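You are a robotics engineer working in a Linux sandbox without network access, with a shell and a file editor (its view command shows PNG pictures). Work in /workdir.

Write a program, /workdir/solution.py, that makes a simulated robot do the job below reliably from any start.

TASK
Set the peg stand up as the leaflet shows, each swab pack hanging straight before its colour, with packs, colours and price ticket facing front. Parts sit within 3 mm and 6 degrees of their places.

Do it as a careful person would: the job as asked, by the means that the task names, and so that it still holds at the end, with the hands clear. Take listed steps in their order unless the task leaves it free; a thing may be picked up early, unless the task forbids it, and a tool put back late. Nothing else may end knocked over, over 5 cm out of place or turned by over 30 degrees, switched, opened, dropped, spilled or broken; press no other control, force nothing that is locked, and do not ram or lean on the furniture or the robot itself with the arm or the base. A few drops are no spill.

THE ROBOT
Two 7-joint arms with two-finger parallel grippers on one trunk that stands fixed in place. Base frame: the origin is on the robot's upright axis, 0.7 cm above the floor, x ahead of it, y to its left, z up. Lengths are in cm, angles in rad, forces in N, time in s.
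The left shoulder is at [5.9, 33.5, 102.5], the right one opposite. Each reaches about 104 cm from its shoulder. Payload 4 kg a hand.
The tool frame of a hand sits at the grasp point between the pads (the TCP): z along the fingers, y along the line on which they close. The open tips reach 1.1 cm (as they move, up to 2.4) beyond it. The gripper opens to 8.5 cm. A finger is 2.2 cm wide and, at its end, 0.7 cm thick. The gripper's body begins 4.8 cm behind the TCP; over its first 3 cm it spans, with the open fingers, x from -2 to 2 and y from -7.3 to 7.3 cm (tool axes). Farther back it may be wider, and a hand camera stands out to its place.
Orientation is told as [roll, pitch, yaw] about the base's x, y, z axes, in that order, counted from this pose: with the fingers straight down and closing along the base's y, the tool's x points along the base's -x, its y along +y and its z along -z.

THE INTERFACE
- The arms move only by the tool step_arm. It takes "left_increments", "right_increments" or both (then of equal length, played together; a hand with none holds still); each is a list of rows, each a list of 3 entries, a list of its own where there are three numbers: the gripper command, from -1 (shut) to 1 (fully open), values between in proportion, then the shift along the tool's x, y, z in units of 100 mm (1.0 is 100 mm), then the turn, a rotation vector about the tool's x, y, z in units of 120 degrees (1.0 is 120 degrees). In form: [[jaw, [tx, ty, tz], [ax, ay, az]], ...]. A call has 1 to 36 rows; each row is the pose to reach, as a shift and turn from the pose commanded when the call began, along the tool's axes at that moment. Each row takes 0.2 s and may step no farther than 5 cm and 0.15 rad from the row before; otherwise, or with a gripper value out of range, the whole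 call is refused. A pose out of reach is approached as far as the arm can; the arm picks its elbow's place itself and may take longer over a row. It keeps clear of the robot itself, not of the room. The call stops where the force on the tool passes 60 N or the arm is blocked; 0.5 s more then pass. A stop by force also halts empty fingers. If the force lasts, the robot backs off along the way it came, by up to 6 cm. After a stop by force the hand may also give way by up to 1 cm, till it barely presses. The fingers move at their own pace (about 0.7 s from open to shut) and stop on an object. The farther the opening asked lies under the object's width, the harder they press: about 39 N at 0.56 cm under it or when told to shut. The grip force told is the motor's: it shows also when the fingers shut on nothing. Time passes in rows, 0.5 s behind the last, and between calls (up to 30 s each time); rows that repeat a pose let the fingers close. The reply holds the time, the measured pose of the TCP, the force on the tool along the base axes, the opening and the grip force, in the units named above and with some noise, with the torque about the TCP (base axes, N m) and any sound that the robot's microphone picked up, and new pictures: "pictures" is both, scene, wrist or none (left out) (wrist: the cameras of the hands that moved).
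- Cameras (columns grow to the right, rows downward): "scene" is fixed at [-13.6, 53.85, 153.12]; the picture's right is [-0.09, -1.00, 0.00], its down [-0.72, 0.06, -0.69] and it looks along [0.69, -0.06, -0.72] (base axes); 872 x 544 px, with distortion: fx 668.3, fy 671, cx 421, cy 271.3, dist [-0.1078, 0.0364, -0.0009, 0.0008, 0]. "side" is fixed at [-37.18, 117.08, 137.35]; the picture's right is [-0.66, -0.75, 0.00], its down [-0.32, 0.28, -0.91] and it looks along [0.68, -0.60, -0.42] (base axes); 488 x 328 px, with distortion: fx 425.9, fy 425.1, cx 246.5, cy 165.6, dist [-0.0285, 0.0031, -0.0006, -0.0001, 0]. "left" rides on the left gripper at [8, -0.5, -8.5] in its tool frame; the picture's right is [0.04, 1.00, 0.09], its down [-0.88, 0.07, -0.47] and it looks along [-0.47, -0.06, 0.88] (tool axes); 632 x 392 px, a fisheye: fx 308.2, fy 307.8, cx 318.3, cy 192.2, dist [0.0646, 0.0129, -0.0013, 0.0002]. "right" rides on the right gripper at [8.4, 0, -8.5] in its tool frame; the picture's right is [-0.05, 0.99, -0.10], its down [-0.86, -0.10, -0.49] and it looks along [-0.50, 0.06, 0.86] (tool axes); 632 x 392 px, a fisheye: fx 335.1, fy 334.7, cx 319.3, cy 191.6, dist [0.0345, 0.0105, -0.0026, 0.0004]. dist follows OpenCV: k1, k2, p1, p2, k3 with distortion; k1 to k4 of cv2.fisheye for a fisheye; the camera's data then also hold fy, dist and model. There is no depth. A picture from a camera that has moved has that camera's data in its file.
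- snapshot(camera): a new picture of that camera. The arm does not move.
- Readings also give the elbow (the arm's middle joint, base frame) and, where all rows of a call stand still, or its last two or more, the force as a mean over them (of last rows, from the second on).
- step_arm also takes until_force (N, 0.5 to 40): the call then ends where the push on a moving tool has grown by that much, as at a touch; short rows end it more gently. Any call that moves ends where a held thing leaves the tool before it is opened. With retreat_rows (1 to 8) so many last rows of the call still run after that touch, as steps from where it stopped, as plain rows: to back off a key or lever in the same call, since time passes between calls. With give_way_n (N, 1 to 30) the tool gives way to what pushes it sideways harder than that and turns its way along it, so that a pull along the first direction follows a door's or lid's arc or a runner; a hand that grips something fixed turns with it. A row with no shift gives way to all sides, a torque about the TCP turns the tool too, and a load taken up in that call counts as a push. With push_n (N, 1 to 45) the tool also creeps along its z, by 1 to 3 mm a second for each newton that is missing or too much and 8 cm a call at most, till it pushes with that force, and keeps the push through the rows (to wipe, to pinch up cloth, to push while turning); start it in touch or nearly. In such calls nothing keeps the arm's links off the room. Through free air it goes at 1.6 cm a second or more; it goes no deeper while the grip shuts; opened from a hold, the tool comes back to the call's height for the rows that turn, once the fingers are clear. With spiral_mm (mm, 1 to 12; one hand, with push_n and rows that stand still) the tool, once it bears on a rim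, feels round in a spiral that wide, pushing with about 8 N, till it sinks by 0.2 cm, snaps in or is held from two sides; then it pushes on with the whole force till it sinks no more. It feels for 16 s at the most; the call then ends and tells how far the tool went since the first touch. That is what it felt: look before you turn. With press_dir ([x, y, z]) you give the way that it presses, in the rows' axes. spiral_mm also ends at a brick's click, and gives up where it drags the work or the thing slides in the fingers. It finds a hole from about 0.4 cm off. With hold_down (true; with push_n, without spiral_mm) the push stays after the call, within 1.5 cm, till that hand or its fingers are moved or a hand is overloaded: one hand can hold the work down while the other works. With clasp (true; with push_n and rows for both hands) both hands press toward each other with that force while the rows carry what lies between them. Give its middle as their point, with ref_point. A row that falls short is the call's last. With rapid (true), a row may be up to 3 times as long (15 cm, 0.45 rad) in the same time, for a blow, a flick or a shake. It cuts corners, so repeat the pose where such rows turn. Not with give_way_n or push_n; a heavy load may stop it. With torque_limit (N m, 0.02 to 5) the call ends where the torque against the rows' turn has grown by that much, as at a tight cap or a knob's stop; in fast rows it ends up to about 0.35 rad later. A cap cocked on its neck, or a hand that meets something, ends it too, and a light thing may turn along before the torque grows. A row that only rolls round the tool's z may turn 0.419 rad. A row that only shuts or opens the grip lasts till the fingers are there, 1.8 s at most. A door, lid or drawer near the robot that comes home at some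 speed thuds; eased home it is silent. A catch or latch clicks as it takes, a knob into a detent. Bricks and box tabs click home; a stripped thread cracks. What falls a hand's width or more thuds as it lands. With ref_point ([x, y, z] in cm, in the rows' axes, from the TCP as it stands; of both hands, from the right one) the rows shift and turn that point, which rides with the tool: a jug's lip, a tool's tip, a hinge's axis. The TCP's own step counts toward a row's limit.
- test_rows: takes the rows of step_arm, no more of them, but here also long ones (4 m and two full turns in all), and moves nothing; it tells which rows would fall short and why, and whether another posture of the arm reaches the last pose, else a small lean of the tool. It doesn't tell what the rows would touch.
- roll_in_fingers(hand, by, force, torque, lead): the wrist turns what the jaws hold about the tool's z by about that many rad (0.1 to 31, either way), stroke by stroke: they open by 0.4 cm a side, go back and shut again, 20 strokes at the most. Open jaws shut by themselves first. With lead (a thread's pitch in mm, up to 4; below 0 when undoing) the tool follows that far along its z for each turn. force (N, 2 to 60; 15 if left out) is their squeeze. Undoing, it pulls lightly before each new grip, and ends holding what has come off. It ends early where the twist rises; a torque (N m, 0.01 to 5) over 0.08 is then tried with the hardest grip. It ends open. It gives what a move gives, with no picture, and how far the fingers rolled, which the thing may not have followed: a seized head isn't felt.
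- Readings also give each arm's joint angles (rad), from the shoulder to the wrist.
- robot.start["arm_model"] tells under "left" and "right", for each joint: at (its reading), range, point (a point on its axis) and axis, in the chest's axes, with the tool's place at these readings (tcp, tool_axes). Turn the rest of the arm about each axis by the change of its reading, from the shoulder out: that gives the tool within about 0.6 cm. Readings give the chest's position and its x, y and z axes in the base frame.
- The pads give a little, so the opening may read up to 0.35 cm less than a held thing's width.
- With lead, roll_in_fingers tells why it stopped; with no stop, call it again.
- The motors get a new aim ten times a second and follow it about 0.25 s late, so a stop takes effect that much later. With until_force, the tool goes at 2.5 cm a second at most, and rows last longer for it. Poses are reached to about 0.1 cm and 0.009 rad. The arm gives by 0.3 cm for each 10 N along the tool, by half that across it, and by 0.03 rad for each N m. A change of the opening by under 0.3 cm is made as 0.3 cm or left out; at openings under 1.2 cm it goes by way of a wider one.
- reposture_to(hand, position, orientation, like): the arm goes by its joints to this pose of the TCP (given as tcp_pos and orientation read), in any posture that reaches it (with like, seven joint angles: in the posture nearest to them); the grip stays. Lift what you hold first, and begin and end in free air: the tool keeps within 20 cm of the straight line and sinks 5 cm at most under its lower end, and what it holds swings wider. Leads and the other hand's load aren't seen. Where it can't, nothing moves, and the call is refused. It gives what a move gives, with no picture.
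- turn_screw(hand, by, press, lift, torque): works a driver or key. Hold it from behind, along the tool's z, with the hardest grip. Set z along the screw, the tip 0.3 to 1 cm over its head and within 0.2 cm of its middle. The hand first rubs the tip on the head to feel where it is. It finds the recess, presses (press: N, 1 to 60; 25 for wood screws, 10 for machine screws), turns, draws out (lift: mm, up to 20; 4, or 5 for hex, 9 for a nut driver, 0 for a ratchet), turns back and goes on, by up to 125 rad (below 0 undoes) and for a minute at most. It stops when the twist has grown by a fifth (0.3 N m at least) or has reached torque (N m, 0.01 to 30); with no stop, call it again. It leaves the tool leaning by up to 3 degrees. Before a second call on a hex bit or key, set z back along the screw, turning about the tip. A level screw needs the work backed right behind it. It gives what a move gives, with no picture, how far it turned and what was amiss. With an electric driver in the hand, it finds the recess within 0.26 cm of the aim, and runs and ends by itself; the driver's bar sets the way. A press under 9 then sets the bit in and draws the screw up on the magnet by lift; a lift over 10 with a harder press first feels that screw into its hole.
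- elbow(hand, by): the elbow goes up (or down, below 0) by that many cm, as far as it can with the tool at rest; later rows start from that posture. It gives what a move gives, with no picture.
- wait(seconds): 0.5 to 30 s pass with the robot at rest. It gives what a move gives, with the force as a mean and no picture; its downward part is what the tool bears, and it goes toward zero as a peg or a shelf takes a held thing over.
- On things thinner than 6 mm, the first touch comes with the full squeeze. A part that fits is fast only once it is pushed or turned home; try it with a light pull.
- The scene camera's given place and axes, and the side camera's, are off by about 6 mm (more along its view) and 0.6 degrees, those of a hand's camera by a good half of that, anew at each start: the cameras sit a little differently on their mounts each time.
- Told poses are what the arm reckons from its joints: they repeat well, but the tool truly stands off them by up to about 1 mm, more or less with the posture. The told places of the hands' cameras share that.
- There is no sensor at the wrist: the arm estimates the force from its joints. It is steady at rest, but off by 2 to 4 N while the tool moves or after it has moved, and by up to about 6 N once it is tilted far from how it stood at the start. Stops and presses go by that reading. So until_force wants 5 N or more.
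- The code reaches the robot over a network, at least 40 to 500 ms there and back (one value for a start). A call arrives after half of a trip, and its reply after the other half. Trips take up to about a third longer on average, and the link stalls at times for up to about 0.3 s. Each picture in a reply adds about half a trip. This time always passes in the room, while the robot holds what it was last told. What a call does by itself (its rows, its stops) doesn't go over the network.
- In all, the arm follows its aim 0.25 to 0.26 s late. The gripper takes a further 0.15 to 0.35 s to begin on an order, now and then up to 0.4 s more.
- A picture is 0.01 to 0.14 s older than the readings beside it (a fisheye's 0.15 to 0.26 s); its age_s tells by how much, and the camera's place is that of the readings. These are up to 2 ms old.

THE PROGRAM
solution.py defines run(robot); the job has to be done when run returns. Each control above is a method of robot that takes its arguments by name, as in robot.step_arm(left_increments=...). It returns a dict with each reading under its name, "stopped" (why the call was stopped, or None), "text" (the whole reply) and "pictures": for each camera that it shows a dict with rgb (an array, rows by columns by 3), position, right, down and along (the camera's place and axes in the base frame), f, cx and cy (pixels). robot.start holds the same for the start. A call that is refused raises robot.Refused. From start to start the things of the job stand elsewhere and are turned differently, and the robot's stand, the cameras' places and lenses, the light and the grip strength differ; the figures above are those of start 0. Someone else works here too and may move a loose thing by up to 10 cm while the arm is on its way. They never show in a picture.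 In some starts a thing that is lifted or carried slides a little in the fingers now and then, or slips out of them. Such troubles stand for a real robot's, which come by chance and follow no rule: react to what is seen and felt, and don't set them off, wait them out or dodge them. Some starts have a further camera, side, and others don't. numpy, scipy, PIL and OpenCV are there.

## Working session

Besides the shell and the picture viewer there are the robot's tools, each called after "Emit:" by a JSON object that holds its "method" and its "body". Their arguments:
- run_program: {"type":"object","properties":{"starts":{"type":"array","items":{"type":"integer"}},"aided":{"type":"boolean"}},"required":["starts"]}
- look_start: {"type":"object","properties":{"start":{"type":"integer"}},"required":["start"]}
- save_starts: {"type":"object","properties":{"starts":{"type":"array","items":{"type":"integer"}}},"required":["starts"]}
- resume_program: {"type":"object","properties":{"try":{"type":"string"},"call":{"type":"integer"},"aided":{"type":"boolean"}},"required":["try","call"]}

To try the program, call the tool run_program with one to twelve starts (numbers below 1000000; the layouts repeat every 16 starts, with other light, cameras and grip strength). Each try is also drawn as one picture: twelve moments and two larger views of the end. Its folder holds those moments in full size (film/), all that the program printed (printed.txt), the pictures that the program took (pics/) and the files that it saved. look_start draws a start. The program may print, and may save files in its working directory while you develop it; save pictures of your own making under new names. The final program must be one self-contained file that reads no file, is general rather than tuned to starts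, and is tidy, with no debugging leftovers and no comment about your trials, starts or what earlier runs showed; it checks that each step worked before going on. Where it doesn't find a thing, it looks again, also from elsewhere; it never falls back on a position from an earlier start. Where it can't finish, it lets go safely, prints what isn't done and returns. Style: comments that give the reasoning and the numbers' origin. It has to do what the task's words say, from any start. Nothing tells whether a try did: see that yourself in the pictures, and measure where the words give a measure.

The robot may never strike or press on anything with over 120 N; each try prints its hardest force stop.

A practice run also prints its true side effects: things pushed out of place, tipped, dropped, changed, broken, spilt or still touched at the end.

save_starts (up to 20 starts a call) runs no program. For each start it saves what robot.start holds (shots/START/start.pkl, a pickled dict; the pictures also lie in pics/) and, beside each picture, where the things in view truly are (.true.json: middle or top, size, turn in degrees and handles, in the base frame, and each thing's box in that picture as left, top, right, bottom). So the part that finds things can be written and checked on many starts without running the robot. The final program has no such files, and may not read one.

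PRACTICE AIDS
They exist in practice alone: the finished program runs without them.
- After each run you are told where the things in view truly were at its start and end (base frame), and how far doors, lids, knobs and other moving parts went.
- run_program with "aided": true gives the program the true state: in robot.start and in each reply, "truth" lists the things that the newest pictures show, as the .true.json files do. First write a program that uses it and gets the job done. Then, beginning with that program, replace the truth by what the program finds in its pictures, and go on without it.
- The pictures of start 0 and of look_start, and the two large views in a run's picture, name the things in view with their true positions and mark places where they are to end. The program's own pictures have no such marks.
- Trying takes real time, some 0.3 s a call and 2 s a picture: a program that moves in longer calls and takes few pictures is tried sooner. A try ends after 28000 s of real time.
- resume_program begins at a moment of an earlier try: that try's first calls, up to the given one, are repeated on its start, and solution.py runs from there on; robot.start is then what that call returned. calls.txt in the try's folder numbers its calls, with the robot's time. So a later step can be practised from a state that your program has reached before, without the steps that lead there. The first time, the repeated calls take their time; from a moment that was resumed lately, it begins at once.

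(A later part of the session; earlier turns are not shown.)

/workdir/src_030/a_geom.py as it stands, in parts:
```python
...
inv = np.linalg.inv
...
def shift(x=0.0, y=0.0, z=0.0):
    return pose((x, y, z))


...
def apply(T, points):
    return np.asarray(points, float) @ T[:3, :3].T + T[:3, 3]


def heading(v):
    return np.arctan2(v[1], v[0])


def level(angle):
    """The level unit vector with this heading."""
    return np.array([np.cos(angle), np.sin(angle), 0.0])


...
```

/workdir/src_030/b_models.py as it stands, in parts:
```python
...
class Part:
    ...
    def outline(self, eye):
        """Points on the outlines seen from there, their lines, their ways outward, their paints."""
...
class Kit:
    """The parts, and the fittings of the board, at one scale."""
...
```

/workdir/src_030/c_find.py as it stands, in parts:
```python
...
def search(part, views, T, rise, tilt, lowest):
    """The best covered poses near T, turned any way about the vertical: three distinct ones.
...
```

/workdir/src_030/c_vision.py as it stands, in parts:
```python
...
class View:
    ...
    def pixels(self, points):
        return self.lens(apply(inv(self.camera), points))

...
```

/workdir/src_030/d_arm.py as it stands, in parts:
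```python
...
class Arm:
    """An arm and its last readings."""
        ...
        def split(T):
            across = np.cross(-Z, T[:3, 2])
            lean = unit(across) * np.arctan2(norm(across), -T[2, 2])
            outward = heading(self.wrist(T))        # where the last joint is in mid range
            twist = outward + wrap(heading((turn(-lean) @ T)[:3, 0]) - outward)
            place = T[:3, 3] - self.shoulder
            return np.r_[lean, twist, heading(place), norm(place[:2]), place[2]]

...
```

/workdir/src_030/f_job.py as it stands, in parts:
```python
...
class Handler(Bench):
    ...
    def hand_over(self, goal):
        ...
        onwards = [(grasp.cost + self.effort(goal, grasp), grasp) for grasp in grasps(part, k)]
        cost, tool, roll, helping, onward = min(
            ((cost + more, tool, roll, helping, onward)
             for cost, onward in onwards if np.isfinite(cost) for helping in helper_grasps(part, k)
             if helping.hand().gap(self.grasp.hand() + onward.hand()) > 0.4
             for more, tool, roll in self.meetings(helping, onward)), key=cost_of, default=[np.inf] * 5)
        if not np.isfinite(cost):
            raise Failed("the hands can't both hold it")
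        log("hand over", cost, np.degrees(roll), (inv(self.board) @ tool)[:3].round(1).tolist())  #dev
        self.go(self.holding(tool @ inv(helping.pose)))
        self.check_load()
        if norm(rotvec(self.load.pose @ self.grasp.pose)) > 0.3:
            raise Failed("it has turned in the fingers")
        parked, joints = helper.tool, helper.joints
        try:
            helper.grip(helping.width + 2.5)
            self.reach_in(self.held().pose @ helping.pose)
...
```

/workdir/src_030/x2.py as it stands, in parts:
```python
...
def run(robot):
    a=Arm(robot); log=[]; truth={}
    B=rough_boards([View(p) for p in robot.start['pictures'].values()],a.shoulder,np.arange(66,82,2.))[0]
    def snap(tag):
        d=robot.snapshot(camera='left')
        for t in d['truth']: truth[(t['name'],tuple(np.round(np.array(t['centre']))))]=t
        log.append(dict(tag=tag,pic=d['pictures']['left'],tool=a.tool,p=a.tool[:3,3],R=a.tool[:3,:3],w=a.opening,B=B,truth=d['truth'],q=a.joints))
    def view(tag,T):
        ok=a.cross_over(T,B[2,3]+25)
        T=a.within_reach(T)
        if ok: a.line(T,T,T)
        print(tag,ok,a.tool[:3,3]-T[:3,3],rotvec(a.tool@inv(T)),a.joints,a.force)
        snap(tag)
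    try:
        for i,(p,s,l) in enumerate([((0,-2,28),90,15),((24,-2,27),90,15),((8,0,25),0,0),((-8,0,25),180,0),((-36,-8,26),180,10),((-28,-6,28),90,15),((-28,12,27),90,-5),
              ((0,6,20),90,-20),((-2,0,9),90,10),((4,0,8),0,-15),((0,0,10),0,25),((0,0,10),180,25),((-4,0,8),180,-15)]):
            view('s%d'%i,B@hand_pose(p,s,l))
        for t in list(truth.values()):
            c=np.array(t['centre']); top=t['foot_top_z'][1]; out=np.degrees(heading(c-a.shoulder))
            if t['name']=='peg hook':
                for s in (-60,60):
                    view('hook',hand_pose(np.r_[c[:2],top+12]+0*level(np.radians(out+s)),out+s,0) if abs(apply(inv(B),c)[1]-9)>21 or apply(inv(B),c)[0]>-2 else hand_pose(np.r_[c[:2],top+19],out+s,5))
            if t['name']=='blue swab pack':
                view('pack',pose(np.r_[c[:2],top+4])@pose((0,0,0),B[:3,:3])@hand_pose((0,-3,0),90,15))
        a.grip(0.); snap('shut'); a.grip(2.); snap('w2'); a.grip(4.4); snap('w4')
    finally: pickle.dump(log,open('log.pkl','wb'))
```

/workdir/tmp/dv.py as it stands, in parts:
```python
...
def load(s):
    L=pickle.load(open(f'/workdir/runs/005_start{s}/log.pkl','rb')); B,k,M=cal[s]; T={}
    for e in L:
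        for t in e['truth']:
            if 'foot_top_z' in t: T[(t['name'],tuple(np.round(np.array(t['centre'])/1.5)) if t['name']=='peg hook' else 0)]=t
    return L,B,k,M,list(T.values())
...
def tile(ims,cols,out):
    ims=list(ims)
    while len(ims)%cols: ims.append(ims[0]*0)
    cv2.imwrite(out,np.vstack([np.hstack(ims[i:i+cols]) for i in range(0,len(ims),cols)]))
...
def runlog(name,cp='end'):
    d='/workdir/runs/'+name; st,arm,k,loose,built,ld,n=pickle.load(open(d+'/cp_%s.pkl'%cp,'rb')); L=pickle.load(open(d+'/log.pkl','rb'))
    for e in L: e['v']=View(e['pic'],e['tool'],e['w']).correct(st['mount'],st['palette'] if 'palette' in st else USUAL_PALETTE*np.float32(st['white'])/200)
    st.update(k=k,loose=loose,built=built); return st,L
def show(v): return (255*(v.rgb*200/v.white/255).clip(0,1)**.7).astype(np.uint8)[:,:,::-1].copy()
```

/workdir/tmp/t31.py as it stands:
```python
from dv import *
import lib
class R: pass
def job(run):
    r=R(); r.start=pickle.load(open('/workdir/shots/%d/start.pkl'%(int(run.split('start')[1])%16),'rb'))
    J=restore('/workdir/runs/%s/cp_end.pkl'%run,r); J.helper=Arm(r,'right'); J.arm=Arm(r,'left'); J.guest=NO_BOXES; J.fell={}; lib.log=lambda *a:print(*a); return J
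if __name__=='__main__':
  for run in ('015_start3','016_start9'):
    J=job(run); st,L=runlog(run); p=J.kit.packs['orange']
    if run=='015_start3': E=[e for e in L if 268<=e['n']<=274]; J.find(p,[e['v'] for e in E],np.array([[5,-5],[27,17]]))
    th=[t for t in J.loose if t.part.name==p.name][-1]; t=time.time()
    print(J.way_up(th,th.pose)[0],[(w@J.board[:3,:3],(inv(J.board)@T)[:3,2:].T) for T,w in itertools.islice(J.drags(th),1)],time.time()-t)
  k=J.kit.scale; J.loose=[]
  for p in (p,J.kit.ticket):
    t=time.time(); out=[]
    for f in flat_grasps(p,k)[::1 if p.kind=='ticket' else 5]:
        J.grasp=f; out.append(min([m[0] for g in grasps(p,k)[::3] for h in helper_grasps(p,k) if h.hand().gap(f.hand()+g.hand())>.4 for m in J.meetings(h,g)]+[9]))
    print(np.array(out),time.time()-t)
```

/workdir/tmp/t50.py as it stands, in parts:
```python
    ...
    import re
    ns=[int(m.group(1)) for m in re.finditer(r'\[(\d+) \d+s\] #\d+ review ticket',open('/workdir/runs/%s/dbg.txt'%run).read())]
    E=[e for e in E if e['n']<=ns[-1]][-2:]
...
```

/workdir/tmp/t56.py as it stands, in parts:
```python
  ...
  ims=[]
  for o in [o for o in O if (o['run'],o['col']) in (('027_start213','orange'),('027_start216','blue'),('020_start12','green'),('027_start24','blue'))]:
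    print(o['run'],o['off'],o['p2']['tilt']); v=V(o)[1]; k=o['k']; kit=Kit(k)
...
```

View /workdir/runs/031_start300/film/10_866s.png

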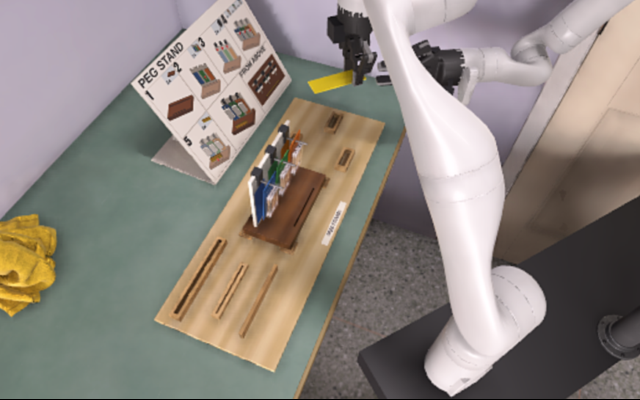

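```bash
cd /workdir/tmp && grep -B1 -A1 "leant" ../runs/020_start12/dbg.txt | cut -c1-200; cat > t52.py <<'E'
from t31 import *
import re,glob
for run in ('031_start300','020_start12'):
    st=pickle.load(open('/workdir/runs/%s/cp_end.pkl'%run,'rb'))[0]; B=st['board']; r=R(); r.start=pickle.load(open('/workdir/shots/12/start.pkl','rb')); h=Arm(r,'right')
    print(run,B[:3,3],np.degrees(heading(B[:3,0])),'shoulder',apply(inv(B),h.shoulder),h.upper,h.fore,h.hand)
    for l in open('/workdir/runs/%s/dbg.txt'%run):
        m=re.search(r'reposture \[(.*?)\] \[(.*?)\]',l)
        if 'hand over' in l: print(l[:200].strip())
        if m:
            out=[]
            for g in m.groups():
                q=np.array(g.split(),float); e=h.shoulder+h.upper*(np.sin(q[1])*level(-q[0])+np.cos(q[1])*Z); out.append(apply(inv(B),e))
            print(l[:12],*out)
ims=[]
for s in range(16):
    S=pickle.load(open('/workdir/shots/%d/start.pkl'%s,'rb')); im=np.uint8(S['pictures']['scene']['rgb'])[:,:,::-1]; im=cv2.resize(im,(436,272),interpolation=cv2.INTER_AREA); cv2.putText(im,str(s),(5,25),0,.8,(0,0,255),2); ims.append(im)
tile(ims,4,'a.jpg')
E
python t52.py
```

```text
[310 514s] gripped 4.16 4.167 [1.6 1.  0. ]
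[312 516s]    >> stopped in row 4 (right hand): the arm was blocked; the commanded pose is now the measured one ['the right upper arm leant on something, up to 16 N', 'stops so far: 1']
[312 516s] reposture [-0.178  0.962  0.417  1.909 -0.82  -1.112  0.031] [-0.576  0.112 -0.058  1.513  0.01   1.513 -2.621] False
[313 526s]    >> None ['the right upper arm leant on something, up to 5 N', 'stops so far: 1']
[314 526s] #80 load green pack m0.70 [19.27 -7.78 24.29] [ -2.6   2.1 -61.1] [0.02 0.08 0.18] [ 0.1 -0.4 -0. ] 0 4.16 ERR [-0.04 -0.06  0.03] yaw -111/-111.0 tilt 3/3
--
[436 727s]    >> None ['stops so far: 1']
[437 729s]    >> stopped in row 6 (right hand): the arm was blocked (upper arm on something outside); the commanded pose is now the measured one ['the right upper arm leant on something, up to 56 N', 
[437 729s] reposture [-0.143  0.864  0.25   2.126 -0.946 -1.302 -0.508] [-0.508  0.113  0.021  1.513  0.002  1.511 -2.611] False
031_start300 [53.47 43.63 72.98] -49.859039836596935 shoulder [ 27.98 -85.7   29.51] 42.07645541154815 31.44401532883484 30.950040387695783
[129 266s] r [ 51.81 -73.26  61.88] [ 42.61 -67.51  64.52]
[149 296s] r [ 19.19 -74.31  69.05] [ 28.14 -77.09  70.69]
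[209 405s] r [ 31.3  -85.73  71.45] [ 29.67 -83.39  71.49]
[316 570s] r [ 66.14 -73.42  42.29] [ 33.05 -78.29  70.61]
[357 666s] hand over 4.444 -105.0 [[0.8, 0.2, -0.5, 20.0], [0.5, 0.1, 0.9, -10.0], [0.3, -1.0, 0.0, 26.0]]
[361 674s] r [ 28.53 -80.44  71.25] [ 40.63 -57.25  57.81]
[373 704s] r [ 33.29 -53.33  55.86] [ 28.45 -80.6   71.27]
[384 732s] r [ 37.77 -84.69  70.42] [ 32.13 -80.44  71.05]
[441 848s] hand over 4.152 60.0 [[-0.9, -0.0, -0.5, 20.0], [-0.5, -0.0, 0.9, -10.0], [-0.0, 1.0, 0.0, 26.0]]
[445 855s] r [ 28.75 -80.63  71.27] [ 40.57 -57.25  57.84]
[462 888s] r [ 46.07 -58.3   55.83] [ 28.73 -80.63  71.27]
020_start12 [53.24 43.65 72.91] -49.94193686593745 shoulder [ 28.27 -85.5   29.58] 42.07645541154815 31.44401532883484 30.950040387695783
[149 260s] r [ 52.01 -72.42  61.76] [ 43.53 -66.98  64.14]
[292 478s] hand over 1.215 75.0 [[-0.8, 0.2, -0.5, 20.0], [-0.5, 0.1, 0.9, -10.0], [0.3, 1.0, 0.0, 26.0]]
[295 484s] r [ 28.9  -80.72  71.38] [ 41.1  -56.4   57.13]
[312 516s] r [ 45.45 -55.57  53.64] [ 28.85 -80.84  71.39]
[417 680s] hand over 4.201 60.0 [[-0.9, -0.0, -0.5, 20.0], [-0.5, -0.0, 0.9, -10.0], [-0.0, 1.0, 0.0, 26.0]]
[420 690s] r [ 29.17 -80.89  71.39] [ 40.8  -56.85  57.72]
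[437 729s] r [ 45.16 -58.33  56.9 ] [ 29.17 -80.84  71.39]
```

View /workdir/tmp/a.jpg

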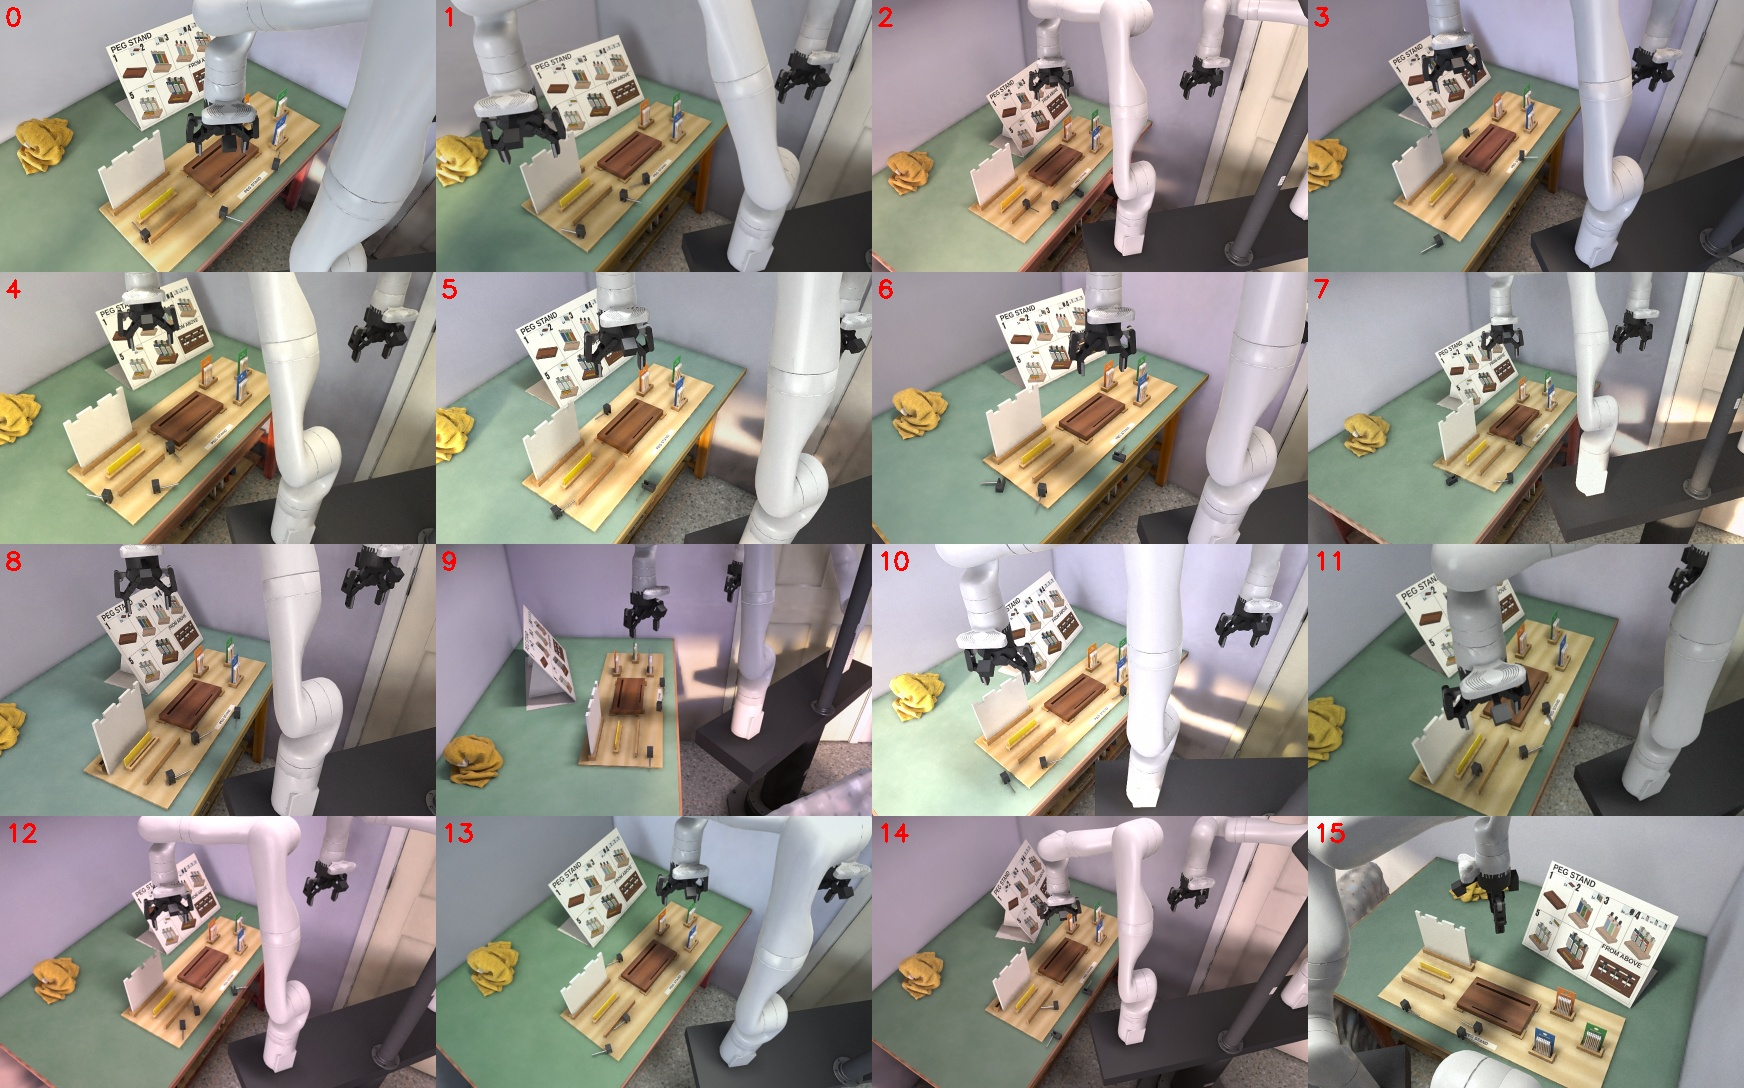

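```bash
cd /workdir && grep -n "ticket\|TROUB\|>>\|=====\|review\|AGAIN" runs/031_start301/dbg.txt | grep -v "force on the to\|None \['stops" | sed -n '/===== ticket/,$p' | sed 's/m1.00//; s/; the commanded pose is now the measured one//; s/  */ /g' | cut -d: -f2- | cut -c1-190 | head -90
```

```text
[275 520s] ===== ticket 0
[282 531s] #89 found ticket m0.67 [-23.37 1.84 -0.01] [ -0. -0.3 -180. ] 0.941 [0.67, 0.67, 0.67] ERR [ 0.13 0.05 -0.07] yaw 135/136.0 tilt 0/0
[286 543s] #90 hover ticket [-23.37 1.88 -0. ] [ -0. -0.3 -179.9] 0.938 [0.748] 2.0 [0.024 0.024 0. ] ERR [ 0.13 0.08 -0.07] yaw 136/136.0 tilt 0/0
[290 549s] #91 load ticket m0.89 [-23.47 1.75 2.95] [ -1.5 -0.4 -179.9] [-0.08 -0.03 -0.19] [ 0.1 -0.7 0. ] 0 0.27 ERR [ 0.07 0.1 -0.11] yaw 136/136.0 tilt 1/0
[291 554s] >> stopped in row 21 (left hand): the held thing left the tool ['heard: thud']
[291 554s] TROUBLE ticket the arm stopped in row 21 (left hand): the held thing left the tool
[293 556s] ===== ticket 1
[301 574s] #92 found ticket m0.57 [-28.62 -12.41 0.02] [ 23.3 -112.9 -116.9] 0.802 [0.57, 0.57, 0.56] ERR [-0.01 -0.02 -0.15] yaw 158/158.0 tilt 88/90
[307 586s] #93 found ticket m0.58 [-28.56 -12.35 0. ] [ 20.8 -114.4 -114.4] 0.825 [0.58, 0.58, 0.58] ERR [ 0.06 0.05 -0.22] yaw 158/158.0 tilt 90/90
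[310 595s] #94 hover ticket [-28.61 -12.35 -0. ] [ 20.8 -114.5 -114.5] 0.879 [0.702] 2.0 [-0.036 0.032 -0.008] ERR [ 0.02 0.05 -0.23] yaw 158/158.0 tilt 90/90
[315 608s] #95 load ticket m0.82 [-28.64 -12.21 2.52] [ 21. -113.9 -114.6] [ 0.03 -0.04 0.15] [ 0. 0.3 -0.3] 0 3.76 ERR [ 0.11 0.04 -0.29] yaw 158/158.0 tilt 89/90
[318 622s] #96 load ticket m0.69 [19.85 -3.82 26.17] [76.3 32.9 53.2] [0.01 0.03 0.02] [-0. -2.1 -0.1] 1 3.76 ERR [-0.06 -0.09 -0.22] yaw 12/13.0 tilt 79/80
[332 656s] #97 hover ticket [18.37 -3.97 27.15] [ 29.4 -45.2 100.9] 0.879 [0.717] 2.0 [0.09 0.123 0.062] ERR [-0.01 -0.02 0.2 ] yaw 71/70.0 tilt 47/44
[338 673s] #98 load ticket m0.86 [18.37 -3.96 27.15] [ 29.3 -44.9 100.7] [ 0.01 -0.03 -0.14] [-0.1 0.3 0.1] 0 0.27 ERR [-0.01 0. 0.2 ] yaw 71/70.0 tilt 46/44
[340 686s] >> stopped in row 17 (left hand): the held thing left the tool ['heard: thud']
[340 686s] TROUBLE ticket the arm stopped in row 17 (left hand): the held thing left the tool
[342 688s] ===== ticket 2
[348 698s] #99 found ticket m0.53 [ 0.19 -7.38 -0.02] [ 0.6 -0.1 -0.2] 0.878 [0.53, 0.51, 0.51] ERR [ 0.07 -0.04 -0.08] yaw -45/-45.0 tilt 1/0
[348 698s] TROUBLE ticket there is no way to take it as it stands
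[350 704s] ===== ticket 3
[356 711s] #100 found ticket m0.52 [ 0.21 -7.41 -0.05] [ 0.5 -0. -0.2] 0.882 [0.52, 0.52, 0.52] ERR [ 0.09 -0.07 -0.11] yaw -45/-45.0 tilt 1/0
[356 711s] TROUBLE ticket there is no way to take it as it stands
[358 716s] ===== ticket 4
[364 723s] #101 found ticket m0.56 [ 0.16 -7.38 -0.04] [ 1.5 -0.3 -0.3] 0.886 [0.56, 0.55, 0.54] ERR [ 0.04 -0.06 -0.11] yaw -45/-45.0 tilt 1/0
[364 723s] TROUBLE ticket there is no way to take it as it stands
[367 729s] ===== panel 0
[380 760s] #104 review panel [-0.07 3.23 0.58] [3.1 0.7 0.4] 0.865 [0.331] [-0.07 -0.04 0.02] [3.1 0.7 0.4] ERR [ 0.13 0.49 -0.08] yaw -44/-44.0 tilt 3/0
[380 760s] AGAIN
[387 782s] ===== panel 1
[392 792s] #107 review panel [0.08 3.25 0.57] [3.8 0.1 0.1] 0.56 [0.374] [ 0.12 -0.06 0.01] [3.8 0.1 0.1] ERR [ 0.11 0.47 -0.09] yaw -44/-44.0 tilt 4/1
[392 792s] AGAIN
[399 815s] ===== panel 2
[403 824s] #110 review panel [0.03 3.28 0.59] [ 3.6 0.4 -0. ] 0.537 [0.365] [ 0.07 -0.06 0.02] [ 3.6 0.4 -0.1] ERR [ 0.1 0.53 -0.07] yaw -45/-44.0 tilt 4/0
[403 824s] AGAIN
[410 846s] ===== panel 3
[414 854s] #113 review panel [0.06 3.31 0.61] [3.7 0.2 0.1] 0.56 [0.362] [ 0.12 -0.05 0.04] [3.7 0.2 0.1] ERR [ 0.1 0.54 -0.06] yaw -44/-44.0 tilt 4/1
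[414 854s] AGAIN
[421 876s] ===== panel 4
[425 885s] #116 review panel [0.08 3.34 0.59] [4. 0.2 0.1] 0.575 [0.347] [ 0.13 -0.03 0.02] [4. 0.2 0.1] ERR [ 0.12 0.53 -0.08] yaw -44/-44.0 tilt 4/1
[426 887s] ===== panel 0
[437 917s] #119 review panel [0.04 3.32 0.62] [4. 0.4 0. ] 0.506 [0.35] [ 0.09 -0.04 0.05] [ 4. 0.4 -0.1] ERR [ 0.1 0.52 -0.04] yaw -44/-44.0 tilt 4/1
[437 917s] AGAIN
[444 940s] ===== panel 1
[448 948s] #122 review panel [0.04 3.36 0.55] [3.7 0.4 0.1] 0.472 [0.36] [ 0.1 -0.02 -0.02] [3.7 0.4 0. ] ERR [ 0.11 0.59 -0.11] yaw -44/-44.0 tilt 4/1
[448 948s] AGAIN
[455 971s] ===== panel 2
[459 980s] #125 review panel [0.06 3.33 0.6 ] [3.8 0.3 0.1] 0.472 [0.368] [ 0.13 -0.05 0.03] [ 3.8 0.3 -0. ] ERR [ 0.12 0.55 -0.06] yaw -44/-44.0 tilt 4/1
[459 980s] AGAIN
[466 1002s] ===== panel 3
[470 1011s] #128 review panel [0.01 3.35 0.59] [3.7 0.4 0.1] 0.442 [0.359] [ 0.06 -0.04 0.01] [ 3.7 0.4 -0.1] ERR [ 0.16 0.52 -0.08] yaw -44/-44.0 tilt 4/1
[470 1011s] AGAIN
[477 1033s] ===== panel 4
[481 1042s] #131 review panel [0.03 3.3 0.58] [ 3.8 0.4 -0.6] 0.344 [0.344] [ 0.08 -0.09 0. ] [ 3.8 0.4 -0.8] ERR [ 0.18 0.45 -0.09] yaw -45/-44.0 tilt 4/1
[482 1044s] ===== blue pack 0
[487 1055s] #133 review blue pack [-6.24 0.07 6.2 ] [4.8 0.4 0.6] 0.77 [0.22] [ 0.12 -0.25 0.04] [-0.2 0.4 0.6] ERR [-0.01 -0.09 -0.37] yaw -44/-45.0 tilt 5/5
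[487 1055s] AGAIN
[492 1065s] TROUBLE blue pack the fingers met something on their way to it
[494 1067s] ===== blue pack 1
[498 1072s] #136 review blue pack [-6.22 0.01 6.19] [ 5.1 0.1 -0.1] 0.437 [0.306] [ 0.01 -0.24 0.06] [ 0.1 0.1 -0.1] ERR [-0.02 -0.03 -0.28] yaw -45/-45.0 tilt 5/5
[498 1072s] AGAIN
[505 1083s] ===== blue pack 2
[513 1093s] #140 review blue pack [-6.15 -0.17 6.14] [4.9 0.1 0.2] 0.45 [0.287] [ 0.08 -0.4 0.02] [-0.1 0.1 0.2] ERR [ 0.06 -0.05 -0.33] yaw -44/-44.0 tilt 5/5
[513 1093s] AGAIN
[517 1102s] TROUBLE blue pack the fingers met something on their way to it
[519 1104s] ===== blue pack 3
[524 1110s] #143 review blue pack [-6.19 -0.17 6.12] [4.9 0.1 0.2] 0.435 [0.291] [ 0.04 -0.39 -0. ] [-0.1 0.1 0.2] ERR [ 0.02 -0.05 -0.35] yaw -44/-44.0 tilt 5/5
[524 1110s] AGAIN
[528 1118s] TROUBLE blue pack the fingers met something on their way to it
[530 1120s] ===== blue pack 4
[534 1125s] #146 review blue pack [-6.21 -0.18 6.11] [4.8 0.2 0.1] 0.421 [0.282] [ 0.03 -0.4 -0.01] [-0.2 0.2 0.1] ERR [ 0. -0.06 -0.36] yaw -44/-44.0 tilt 5/5
[535 1127s] ===== green pack 0
[539 1136s] #148 review green pack [ 0.14 -0.16 6.2 ] [ 5. 0.1 -6.7] 0.423 [0.19] [ 0.1 -0.23 0.12] [ 0. -0.2 -6.7] ERR [ 0.02 0.01 -0.26] yaw -51/-56.0 tilt 5/5
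[539 1136s] AGAIN
[543 1144s] TROUBLE green pack it is no longer where it was seen
[545 1146s] ===== green pack 1
[549 1150s] #151 review green pack [-0.05 -0.29 6.12] [ 4.7 0.2 -9.6] 0.454 [0.388] [-0.13 -0.14 0.08] [-0.3 -0.2 -9.6] ERR [-0.2 -0.09 -0.34] yaw -54/-56.0 tilt 5/5
[549 1150s] AGAIN
[556 1160s] ===== green pack 2
[564 1169s] #155 review green pack [-0.1 -0.27 6.14] [ 5.2 0.3 -1.9] 0.445 [0.35] [-0.08 -0.22 0.1 ] [ 0.2 0.2 -1.9] ERR [-0.12 -0.12 -0.33] yaw -46/-47.0 tilt 5/5
[564 1169s] ===== orange pack 0
[569 1180s] #157 review orange pack [ 5.86 -0.23 6.22] [ 5.4 1.3 -2.2] 0.705 [0.318] [-0.01 -0.35 0.14] [ 0.4 1.2 -2.3] ERR [-0.16 -0.04 -0.25] yaw -47/-45.0 tilt 6/5
[569 1180s] AGAIN
[573 1187s] TROUBLE orange pack it is no longer where it was seen
[575 1189s] ===== orange pack 1
[579 1194s] #160 review orange pack [ 6.04 -0.3 6.16] [5. 0.1 0.4] 0.487 [0.389] [-0.08 -0.24 0.11] [-0. 0.1 0.4] ERR [-0.05 -0.08 -0.31] yaw -44/-45.0 tilt 5/5
[579 1194s] AGAIN
[586 1204s] ===== orange pack 2
[594 1214s] #164 review orange pack [ 6.17 -0.08 6.13] [ 5.3 -0. 0.4] 0.446 [0.389] [ 0.02 -0.07 0.06] [0.3 0. 0.4] ERR [-0.01 -0.1 -0.35] yaw -44/-45.0 tilt 5/6
[594 1214s] ===== ticket 0
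[601 1226s] #165 found ticket m0.57 [ 0.19 -8.39 0.01] [ 0.3 -0. -0.2] 0.9 [0.57, 0.57, 0.57] ERR [ 0.08 -0.05 -0.05] yaw -45/-45.0 tilt 0/0
```

```bash
cd /workdir && awk -F'[][ ]' '$2>=338 && $2<=392 || $2>=601' runs/031_start301/dbg.txt | sed 's/m1.00//; s/; the commanded pose is now the measured one//; s/  */ /g' | cut -c1-190 | head -75; cat runs/031_start301/printed.txt | tail -5; sed -n 364,381p runs/031_start301/calls.txt
```

```text
[338 673s] #98 load ticket m0.86 [18.37 -3.96 27.15] [ 29.3 -44.9 100.7] [ 0.01 -0.03 -0.14] [-0.1 0.3 0.1] 0 0.27 ERR [-0.01 0. 0.2 ] yaw 71/70.0 tilt 46/44
[338 673s] low way 53 34.235
[340 686s] >> stopped in row 17 (left hand): the held thing left the tool ['heard: thud']
[340 686s] TROUBLE ticket the arm stopped in row 17 (left hand): the held thing left the tool
[342 688s] ===== ticket 2
[348 698s] #99 found ticket m0.53 [ 0.19 -7.38 -0.02] [ 0.6 -0.1 -0.2] 0.878 [0.53, 0.51, 0.51] ERR [ 0.07 -0.04 -0.08] yaw -45/-45.0 tilt 1/0
[348 698s] plan [inf inf inf inf inf inf] 
[348 698s] chosen 0 inf None
[348 698s] TROUBLE ticket there is no way to take it as it stands
[350 704s] ===== ticket 3
[356 711s] #100 found ticket m0.52 [ 0.21 -7.41 -0.05] [ 0.5 -0. -0.2] 0.882 [0.52, 0.52, 0.52] ERR [ 0.09 -0.07 -0.11] yaw -45/-45.0 tilt 1/0
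[356 711s] plan [inf inf inf inf inf inf] 
[356 711s] chosen 0 inf None
[356 711s] TROUBLE ticket there is no way to take it as it stands
[358 716s] ===== ticket 4
[364 723s] #101 found ticket m0.56 [ 0.16 -7.38 -0.04] [ 1.5 -0.3 -0.3] 0.886 [0.56, 0.55, 0.54] ERR [ 0.04 -0.06 -0.11] yaw -45/-45.0 tilt 1/0
[364 723s] plan [inf inf inf inf inf inf] 
[364 723s] chosen 0 inf None
[364 723s] TROUBLE ticket there is no way to take it as it stands
[367 729s] ===== panel 0
[371 738s] #102 base panel [-0.09 3.25 0.64] [0.9 0.9 0.1] 0.893 ERR [ 0.07 -0.06 -0.01] yaw -44/-44.0 tilt 1/1
[380 760s] #103 base foot [0. 0.98 0.01] [-0. 0. 0.1] 0.682 ERR [ 0.11 0.99 -0.01] yaw -44/-44.0 tilt 0/0
[380 760s] BOARD MOVED [0.001 0.983 0.006]
[380 760s] #104 review panel [-0.07 3.23 0.58] [3.1 0.7 0.4] 0.865 [0.331] [-0.07 -0.04 0.02] [3.1 0.7 0.4] ERR [ 0.13 0.49 -0.08] yaw -44/-44.0 tilt 3/0
[380 760s] AGAIN
[383 768s] #105 base panel [-0.07 3.23 0.58] [3. 0.7 0.2] 0.555 ERR [ 0.13 0.5 -0.07] yaw -44/-44.0 tilt 3/0
[387 782s] ===== panel 1
[392 792s] #106 base foot [-0.04 0.04 0. ] [-0. 0. 0.] 0.697 ERR [ 0. 0.96 -0.01] yaw -44/-44.0 tilt 0/0
[392 792s] #107 review panel [0.08 3.25 0.57] [3.8 0.1 0.1] 0.56 [0.374] [ 0.12 -0.06 0.01] [3.8 0.1 0.1] ERR [ 0.11 0.47 -0.09] yaw -44/-44.0 tilt 4/1
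[392 792s] AGAIN
[601 1226s] #165 found ticket m0.57 [ 0.19 -8.39 0.01] [ 0.3 -0. -0.2] 0.9 [0.57, 0.57, 0.57] ERR [ 0.08 -0.05 -0.05] yaw -45/-45.0 tilt 0/0
[601 1226s] plan [1.692 1.448 1.699 1.932 1.71 1.669] 
[601 1226s] chosen 1 3.097 None
[604 1232s] #166 hover ticket [ 0.19 -8.36 0.01] [ 0.3 -0. -0.2] 0.938 [0.739] 1.5 [ 0.015 0.018 -0. ] ERR [ 0.08 -0.03 -0.05] yaw -45/-45.0 tilt 0/0
[605 1235s] >> stopped in row 2 (left hand): the force on the too []
[605 1235s] TROUBLE ticket the fingers met something on their way to it
[607 1237s] ===== ticket 1
[615 1253s] #167 found ticket m0.51 [ 0.2 -8.38 -0.11] [ 0.7 -0. -0.3] 0.883 [0.51, 0.51, 0.5] ERR [ 0.09 -0.05 -0.17] yaw -45/-45.0 tilt 1/0
[615 1253s] plan [3.736 3.492 4.272 1.977 1.772 1.866] 
[615 1253s] chosen 4 3.657 None
[618 1267s] reposture [-1.136 0.581 0.44 1.915 -0.86 1.677 2.784] [-1.853 0.628 -0.6 1.9 -0.58 1.315 2.372] True
[621 1274s] #168 hover ticket [ 0.2 -8.27 -0.11] [ 0.6 -0. -0.2] 0.941 [0.769] 1.1 [ 0.072 0.075 -0.001] ERR [ 0.09 0.05 -0.17] yaw -45/-45.0 tilt 1/0
[622 1276s] >> stopped in row 2 (left hand): the force on the too []
[622 1276s] TROUBLE ticket the fingers met something on their way to it
[624 1279s] ===== ticket 2
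[625 1283s] reposture [-1.33 0.141 -0.806 1.976 0.113 1.065 2.094] [-0.688 0.083 -0.1 1.989 0.009 1.07 2.202] True
[631 1298s] reposture [ 0.016 0.529 0.89 1.583 -0.443 1.496 -0.045] [-0.55 0.431 0. 1.558 -0.115 1.391 -0.415] True
[634 1303s] #169 found ticket m0.59 [ 0.16 -8.35 0.15] [ 0.5 0.1 -0.3] 0.906 [0.59, 0.57, 0.57] ERR [ 0.05 -0.02 0.09] yaw -45/-45.0 tilt 0/0
[634 1303s] plan [3.688 3.403 3.449 3.947 3.658 3.521] 
[634 1303s] chosen 1 5.052 None
[638 1316s] #170 hover ticket [ 0.17 -8.35 0.15] [ 0.5 0.1 -0.2] 0.933 [0.733] 1.5 [ 0.005 -0.008 -0.004] ERR [ 0.06 -0.02 0.09] yaw -45/-45.0 tilt 0/0
[640 1320s] gripped 0.27 0.281 [-1.7 -2.4 1.6]
[642 1322s] #171 load ticket m0.84 [ 0.21 -8.47 3.06] [ 0.5 -0.7 -0.2] [ 0. -0.04 0.08] [-0.1 -0.4 0.1] 0 0.27 ERR [ 0.08 -0. -0. ] yaw -45/-45.0 tilt 1/1
[642 1322s] low way 1 9.639
[644 1323s] #172 base foot [ 0.03 0.11 -0. ] [ 0. -0. -0.] 0.776 ERR [ 0.07 1.03 -0.01] yaw -45/-44.0 tilt 0/0
[647 1328s] >> stopped in row 15 (left hand): the force on the to []
[647 1328s] tap 0.12 [-3.3 -1.1 1.5]
[649 1329s] #173 load ticket m0.87 [-0.68 -4.43 3.9 ] [-0.2 7.2 0.1] [-0.11 -0.06 0.06] [ 0. -0. -0.] 0 0.27 ERR [ 0.12 -0.04 -0.08] yaw -44/-44.0 tilt 7/7
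[649 1329s] #174 base foot [ 0.09 0.91 -0. ] [ 0. -0. -0.] 0.972 ERR [ 0.13 1.83 -0.01] yaw -45/-44.0 tilt 0/0
[649 1329s] BOARD MOVED [ 0.086 0.909 -0.001]
[651 1333s] >> stopped in row 6 (left hand): the force on the too []
[651 1333s] blocked 0 [-0.71 0. -0.03] 1.35 [-0. -0.8 3. ]
[653 1333s] #175 load ticket m0.85 [-0.55 -4.45 4. ] [-0.1 7.8 0. ] [-0.12 -0.01 0.05] [-0. -0. 0.] 0 0.27 ERR [ 0.2 -0.01 -0.07] yaw -45/-44.0 tilt 8/8
[653 1333s] #176 base foot [-0.04 -0.91 0. ] [-0. 0. -0.] 0.791 ERR [ 0.09 0.92 -0.01] yaw -45/-44.0 tilt 0/0
[653 1333s] BOARD MOVED [-0.035 -0.909 0.001]
[655 1337s] >> stopped in row 6 (left hand): the force on the too []
[655 1337s] blocked 0.06 [-0.67 0.01 -0.02] 1.56 [-0.1 -1.9 1.8]
[657 1337s] #177 load ticket m0.86 [-0.61 -4.47 3.95] [ 0.3 7.7 -0.3] [-0.11 -0.01 0.06] [ 0. 0. -0.] 0 0.27 ERR [ 0.18 -0.03 -0.03] yaw -45/-45.0 tilt 8/8
[657 1337s] #178 base foot [ 0.03 -0.96 -0. ] [ 0. -0. 0.] 0.94 ERR [ 0.12 -0.04 -0.01] yaw -45/-44.0 tilt 0/0
[657 1337s] BOARD MOVED [ 0.026 -0.961 -0. ]
[659 1341s] entered -0.06 [-0.68 -0.01 -0.78] 0.73 [ 0. -4.3 1.4]
[660 1343s] >> stopped in row 10 (left hand): the force on the to []
[660 1343s] slid -0.053 [-0.05 0.01 -0.76] 0.75 [-1.8 -2.9 0.4]
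[661 1345s] upright [ 0.06 -0. -0.89] -0.89 [-3. -0.1 -1. ]
[662 1347s] >> stopped in row 6 (left hand): the force on the too []
green pack: it is no longer where it was seen
orange pack: it is no longer where it was seen
ticket: the fingers met something on their way to it
ticket: the fingers met something on their way to it
The peg stand is set up.
364 723.3 s snapshot
365 726.8 s step_arm
366 727.8 s step_arm
367 728.9 s step_arm
368 730.3 s step_arm
369 736.6 s step_arm
370 737.9 s step_arm
371 738.0 s snapshot
372 740.4 s step_arm
373 748.2 s step_arm
374 749.5 s step_arm
375 750.5 s step_arm
376 752.2 s step_arm
377 753.2 s step_arm
378 753.3 s snapshot
379 760.3 s step_arm
380 760.4 s snapshot
381 762.1 s step_arm
```

```bash
cd /workdir && grep -B1 "BOARD MOVED" runs/*/dbg.txt | grep "base foot" | sed 's/m1.00//; s/  */ /g' | cut -c1-170; cd tmp; cat > t53.py <<'E'
from dv import *
st,L=runlog('031_start301','s7'); K=Kit(st['k']); B=st['board']; ims=[]
for e in L:
    if e['n'] in (378,380,644,649):
        v=e['v']; im=cv2.resize(show(v),None,fx=1.5,fy=1.5,interpolation=cv2.INTER_CUBIC)
        for T,col in ((B,(0,255,0)),(B@shift(y=1 if e['n']<645 else 1.85),(255,0,255))):
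            for p in v.pixels(apply(T,K.foot.outline(apply(inv(T),v.camera[:3,3]))[0])): cv2.circle(im,tuple(np.int32((p*1.5+.25)*16).tolist()),24,col,-1,cv2.LINE_AA,4)
        ims.append(im)
tile(ims,2,'a.jpg')
E
python t53.py
```

```text
runs/031_start300/dbg.txt-[471 909s] #115 base foot [-0.26 -0. -0. ] [0. 0. 0.] 0.974 ERR [-0.16 0.02 0.02] yaw -50/-50.0 tilt 0/0
runs/031_start300/dbg.txt-[498 966s] #120 base foot [ 0.26 -0.02 -0. ] [ 0. -0. -0.] 0.93 ERR [0.1 0. 0.02] yaw -50/-50.0 tilt 0/0
runs/031_start301/dbg.txt-[380 760s] #103 base foot [0. 0.98 0.01] [-0. 0. 0.1] 0.682 ERR [ 0.11 0.99 -0.01] yaw -44/-44.0 tilt 0/0
runs/031_start301/dbg.txt-[649 1329s] #174 base foot [ 0.09 0.91 -0. ] [ 0. -0. -0.] 0.972 ERR [ 0.13 1.83 -0.01] yaw -45/-44.0 tilt 0/0
runs/031_start301/dbg.txt-[653 1333s] #176 base foot [-0.04 -0.91 0. ] [-0. 0. -0.] 0.791 ERR [ 0.09 0.92 -0.01] yaw -45/-44.0 tilt 0/0
runs/031_start301/dbg.txt-[657 1337s] #178 base foot [ 0.03 -0.96 -0. ] [ 0. -0. 0.] 0.94 ERR [ 0.12 -0.04 -0.01] yaw -45/-44.0 tilt 0/0
```

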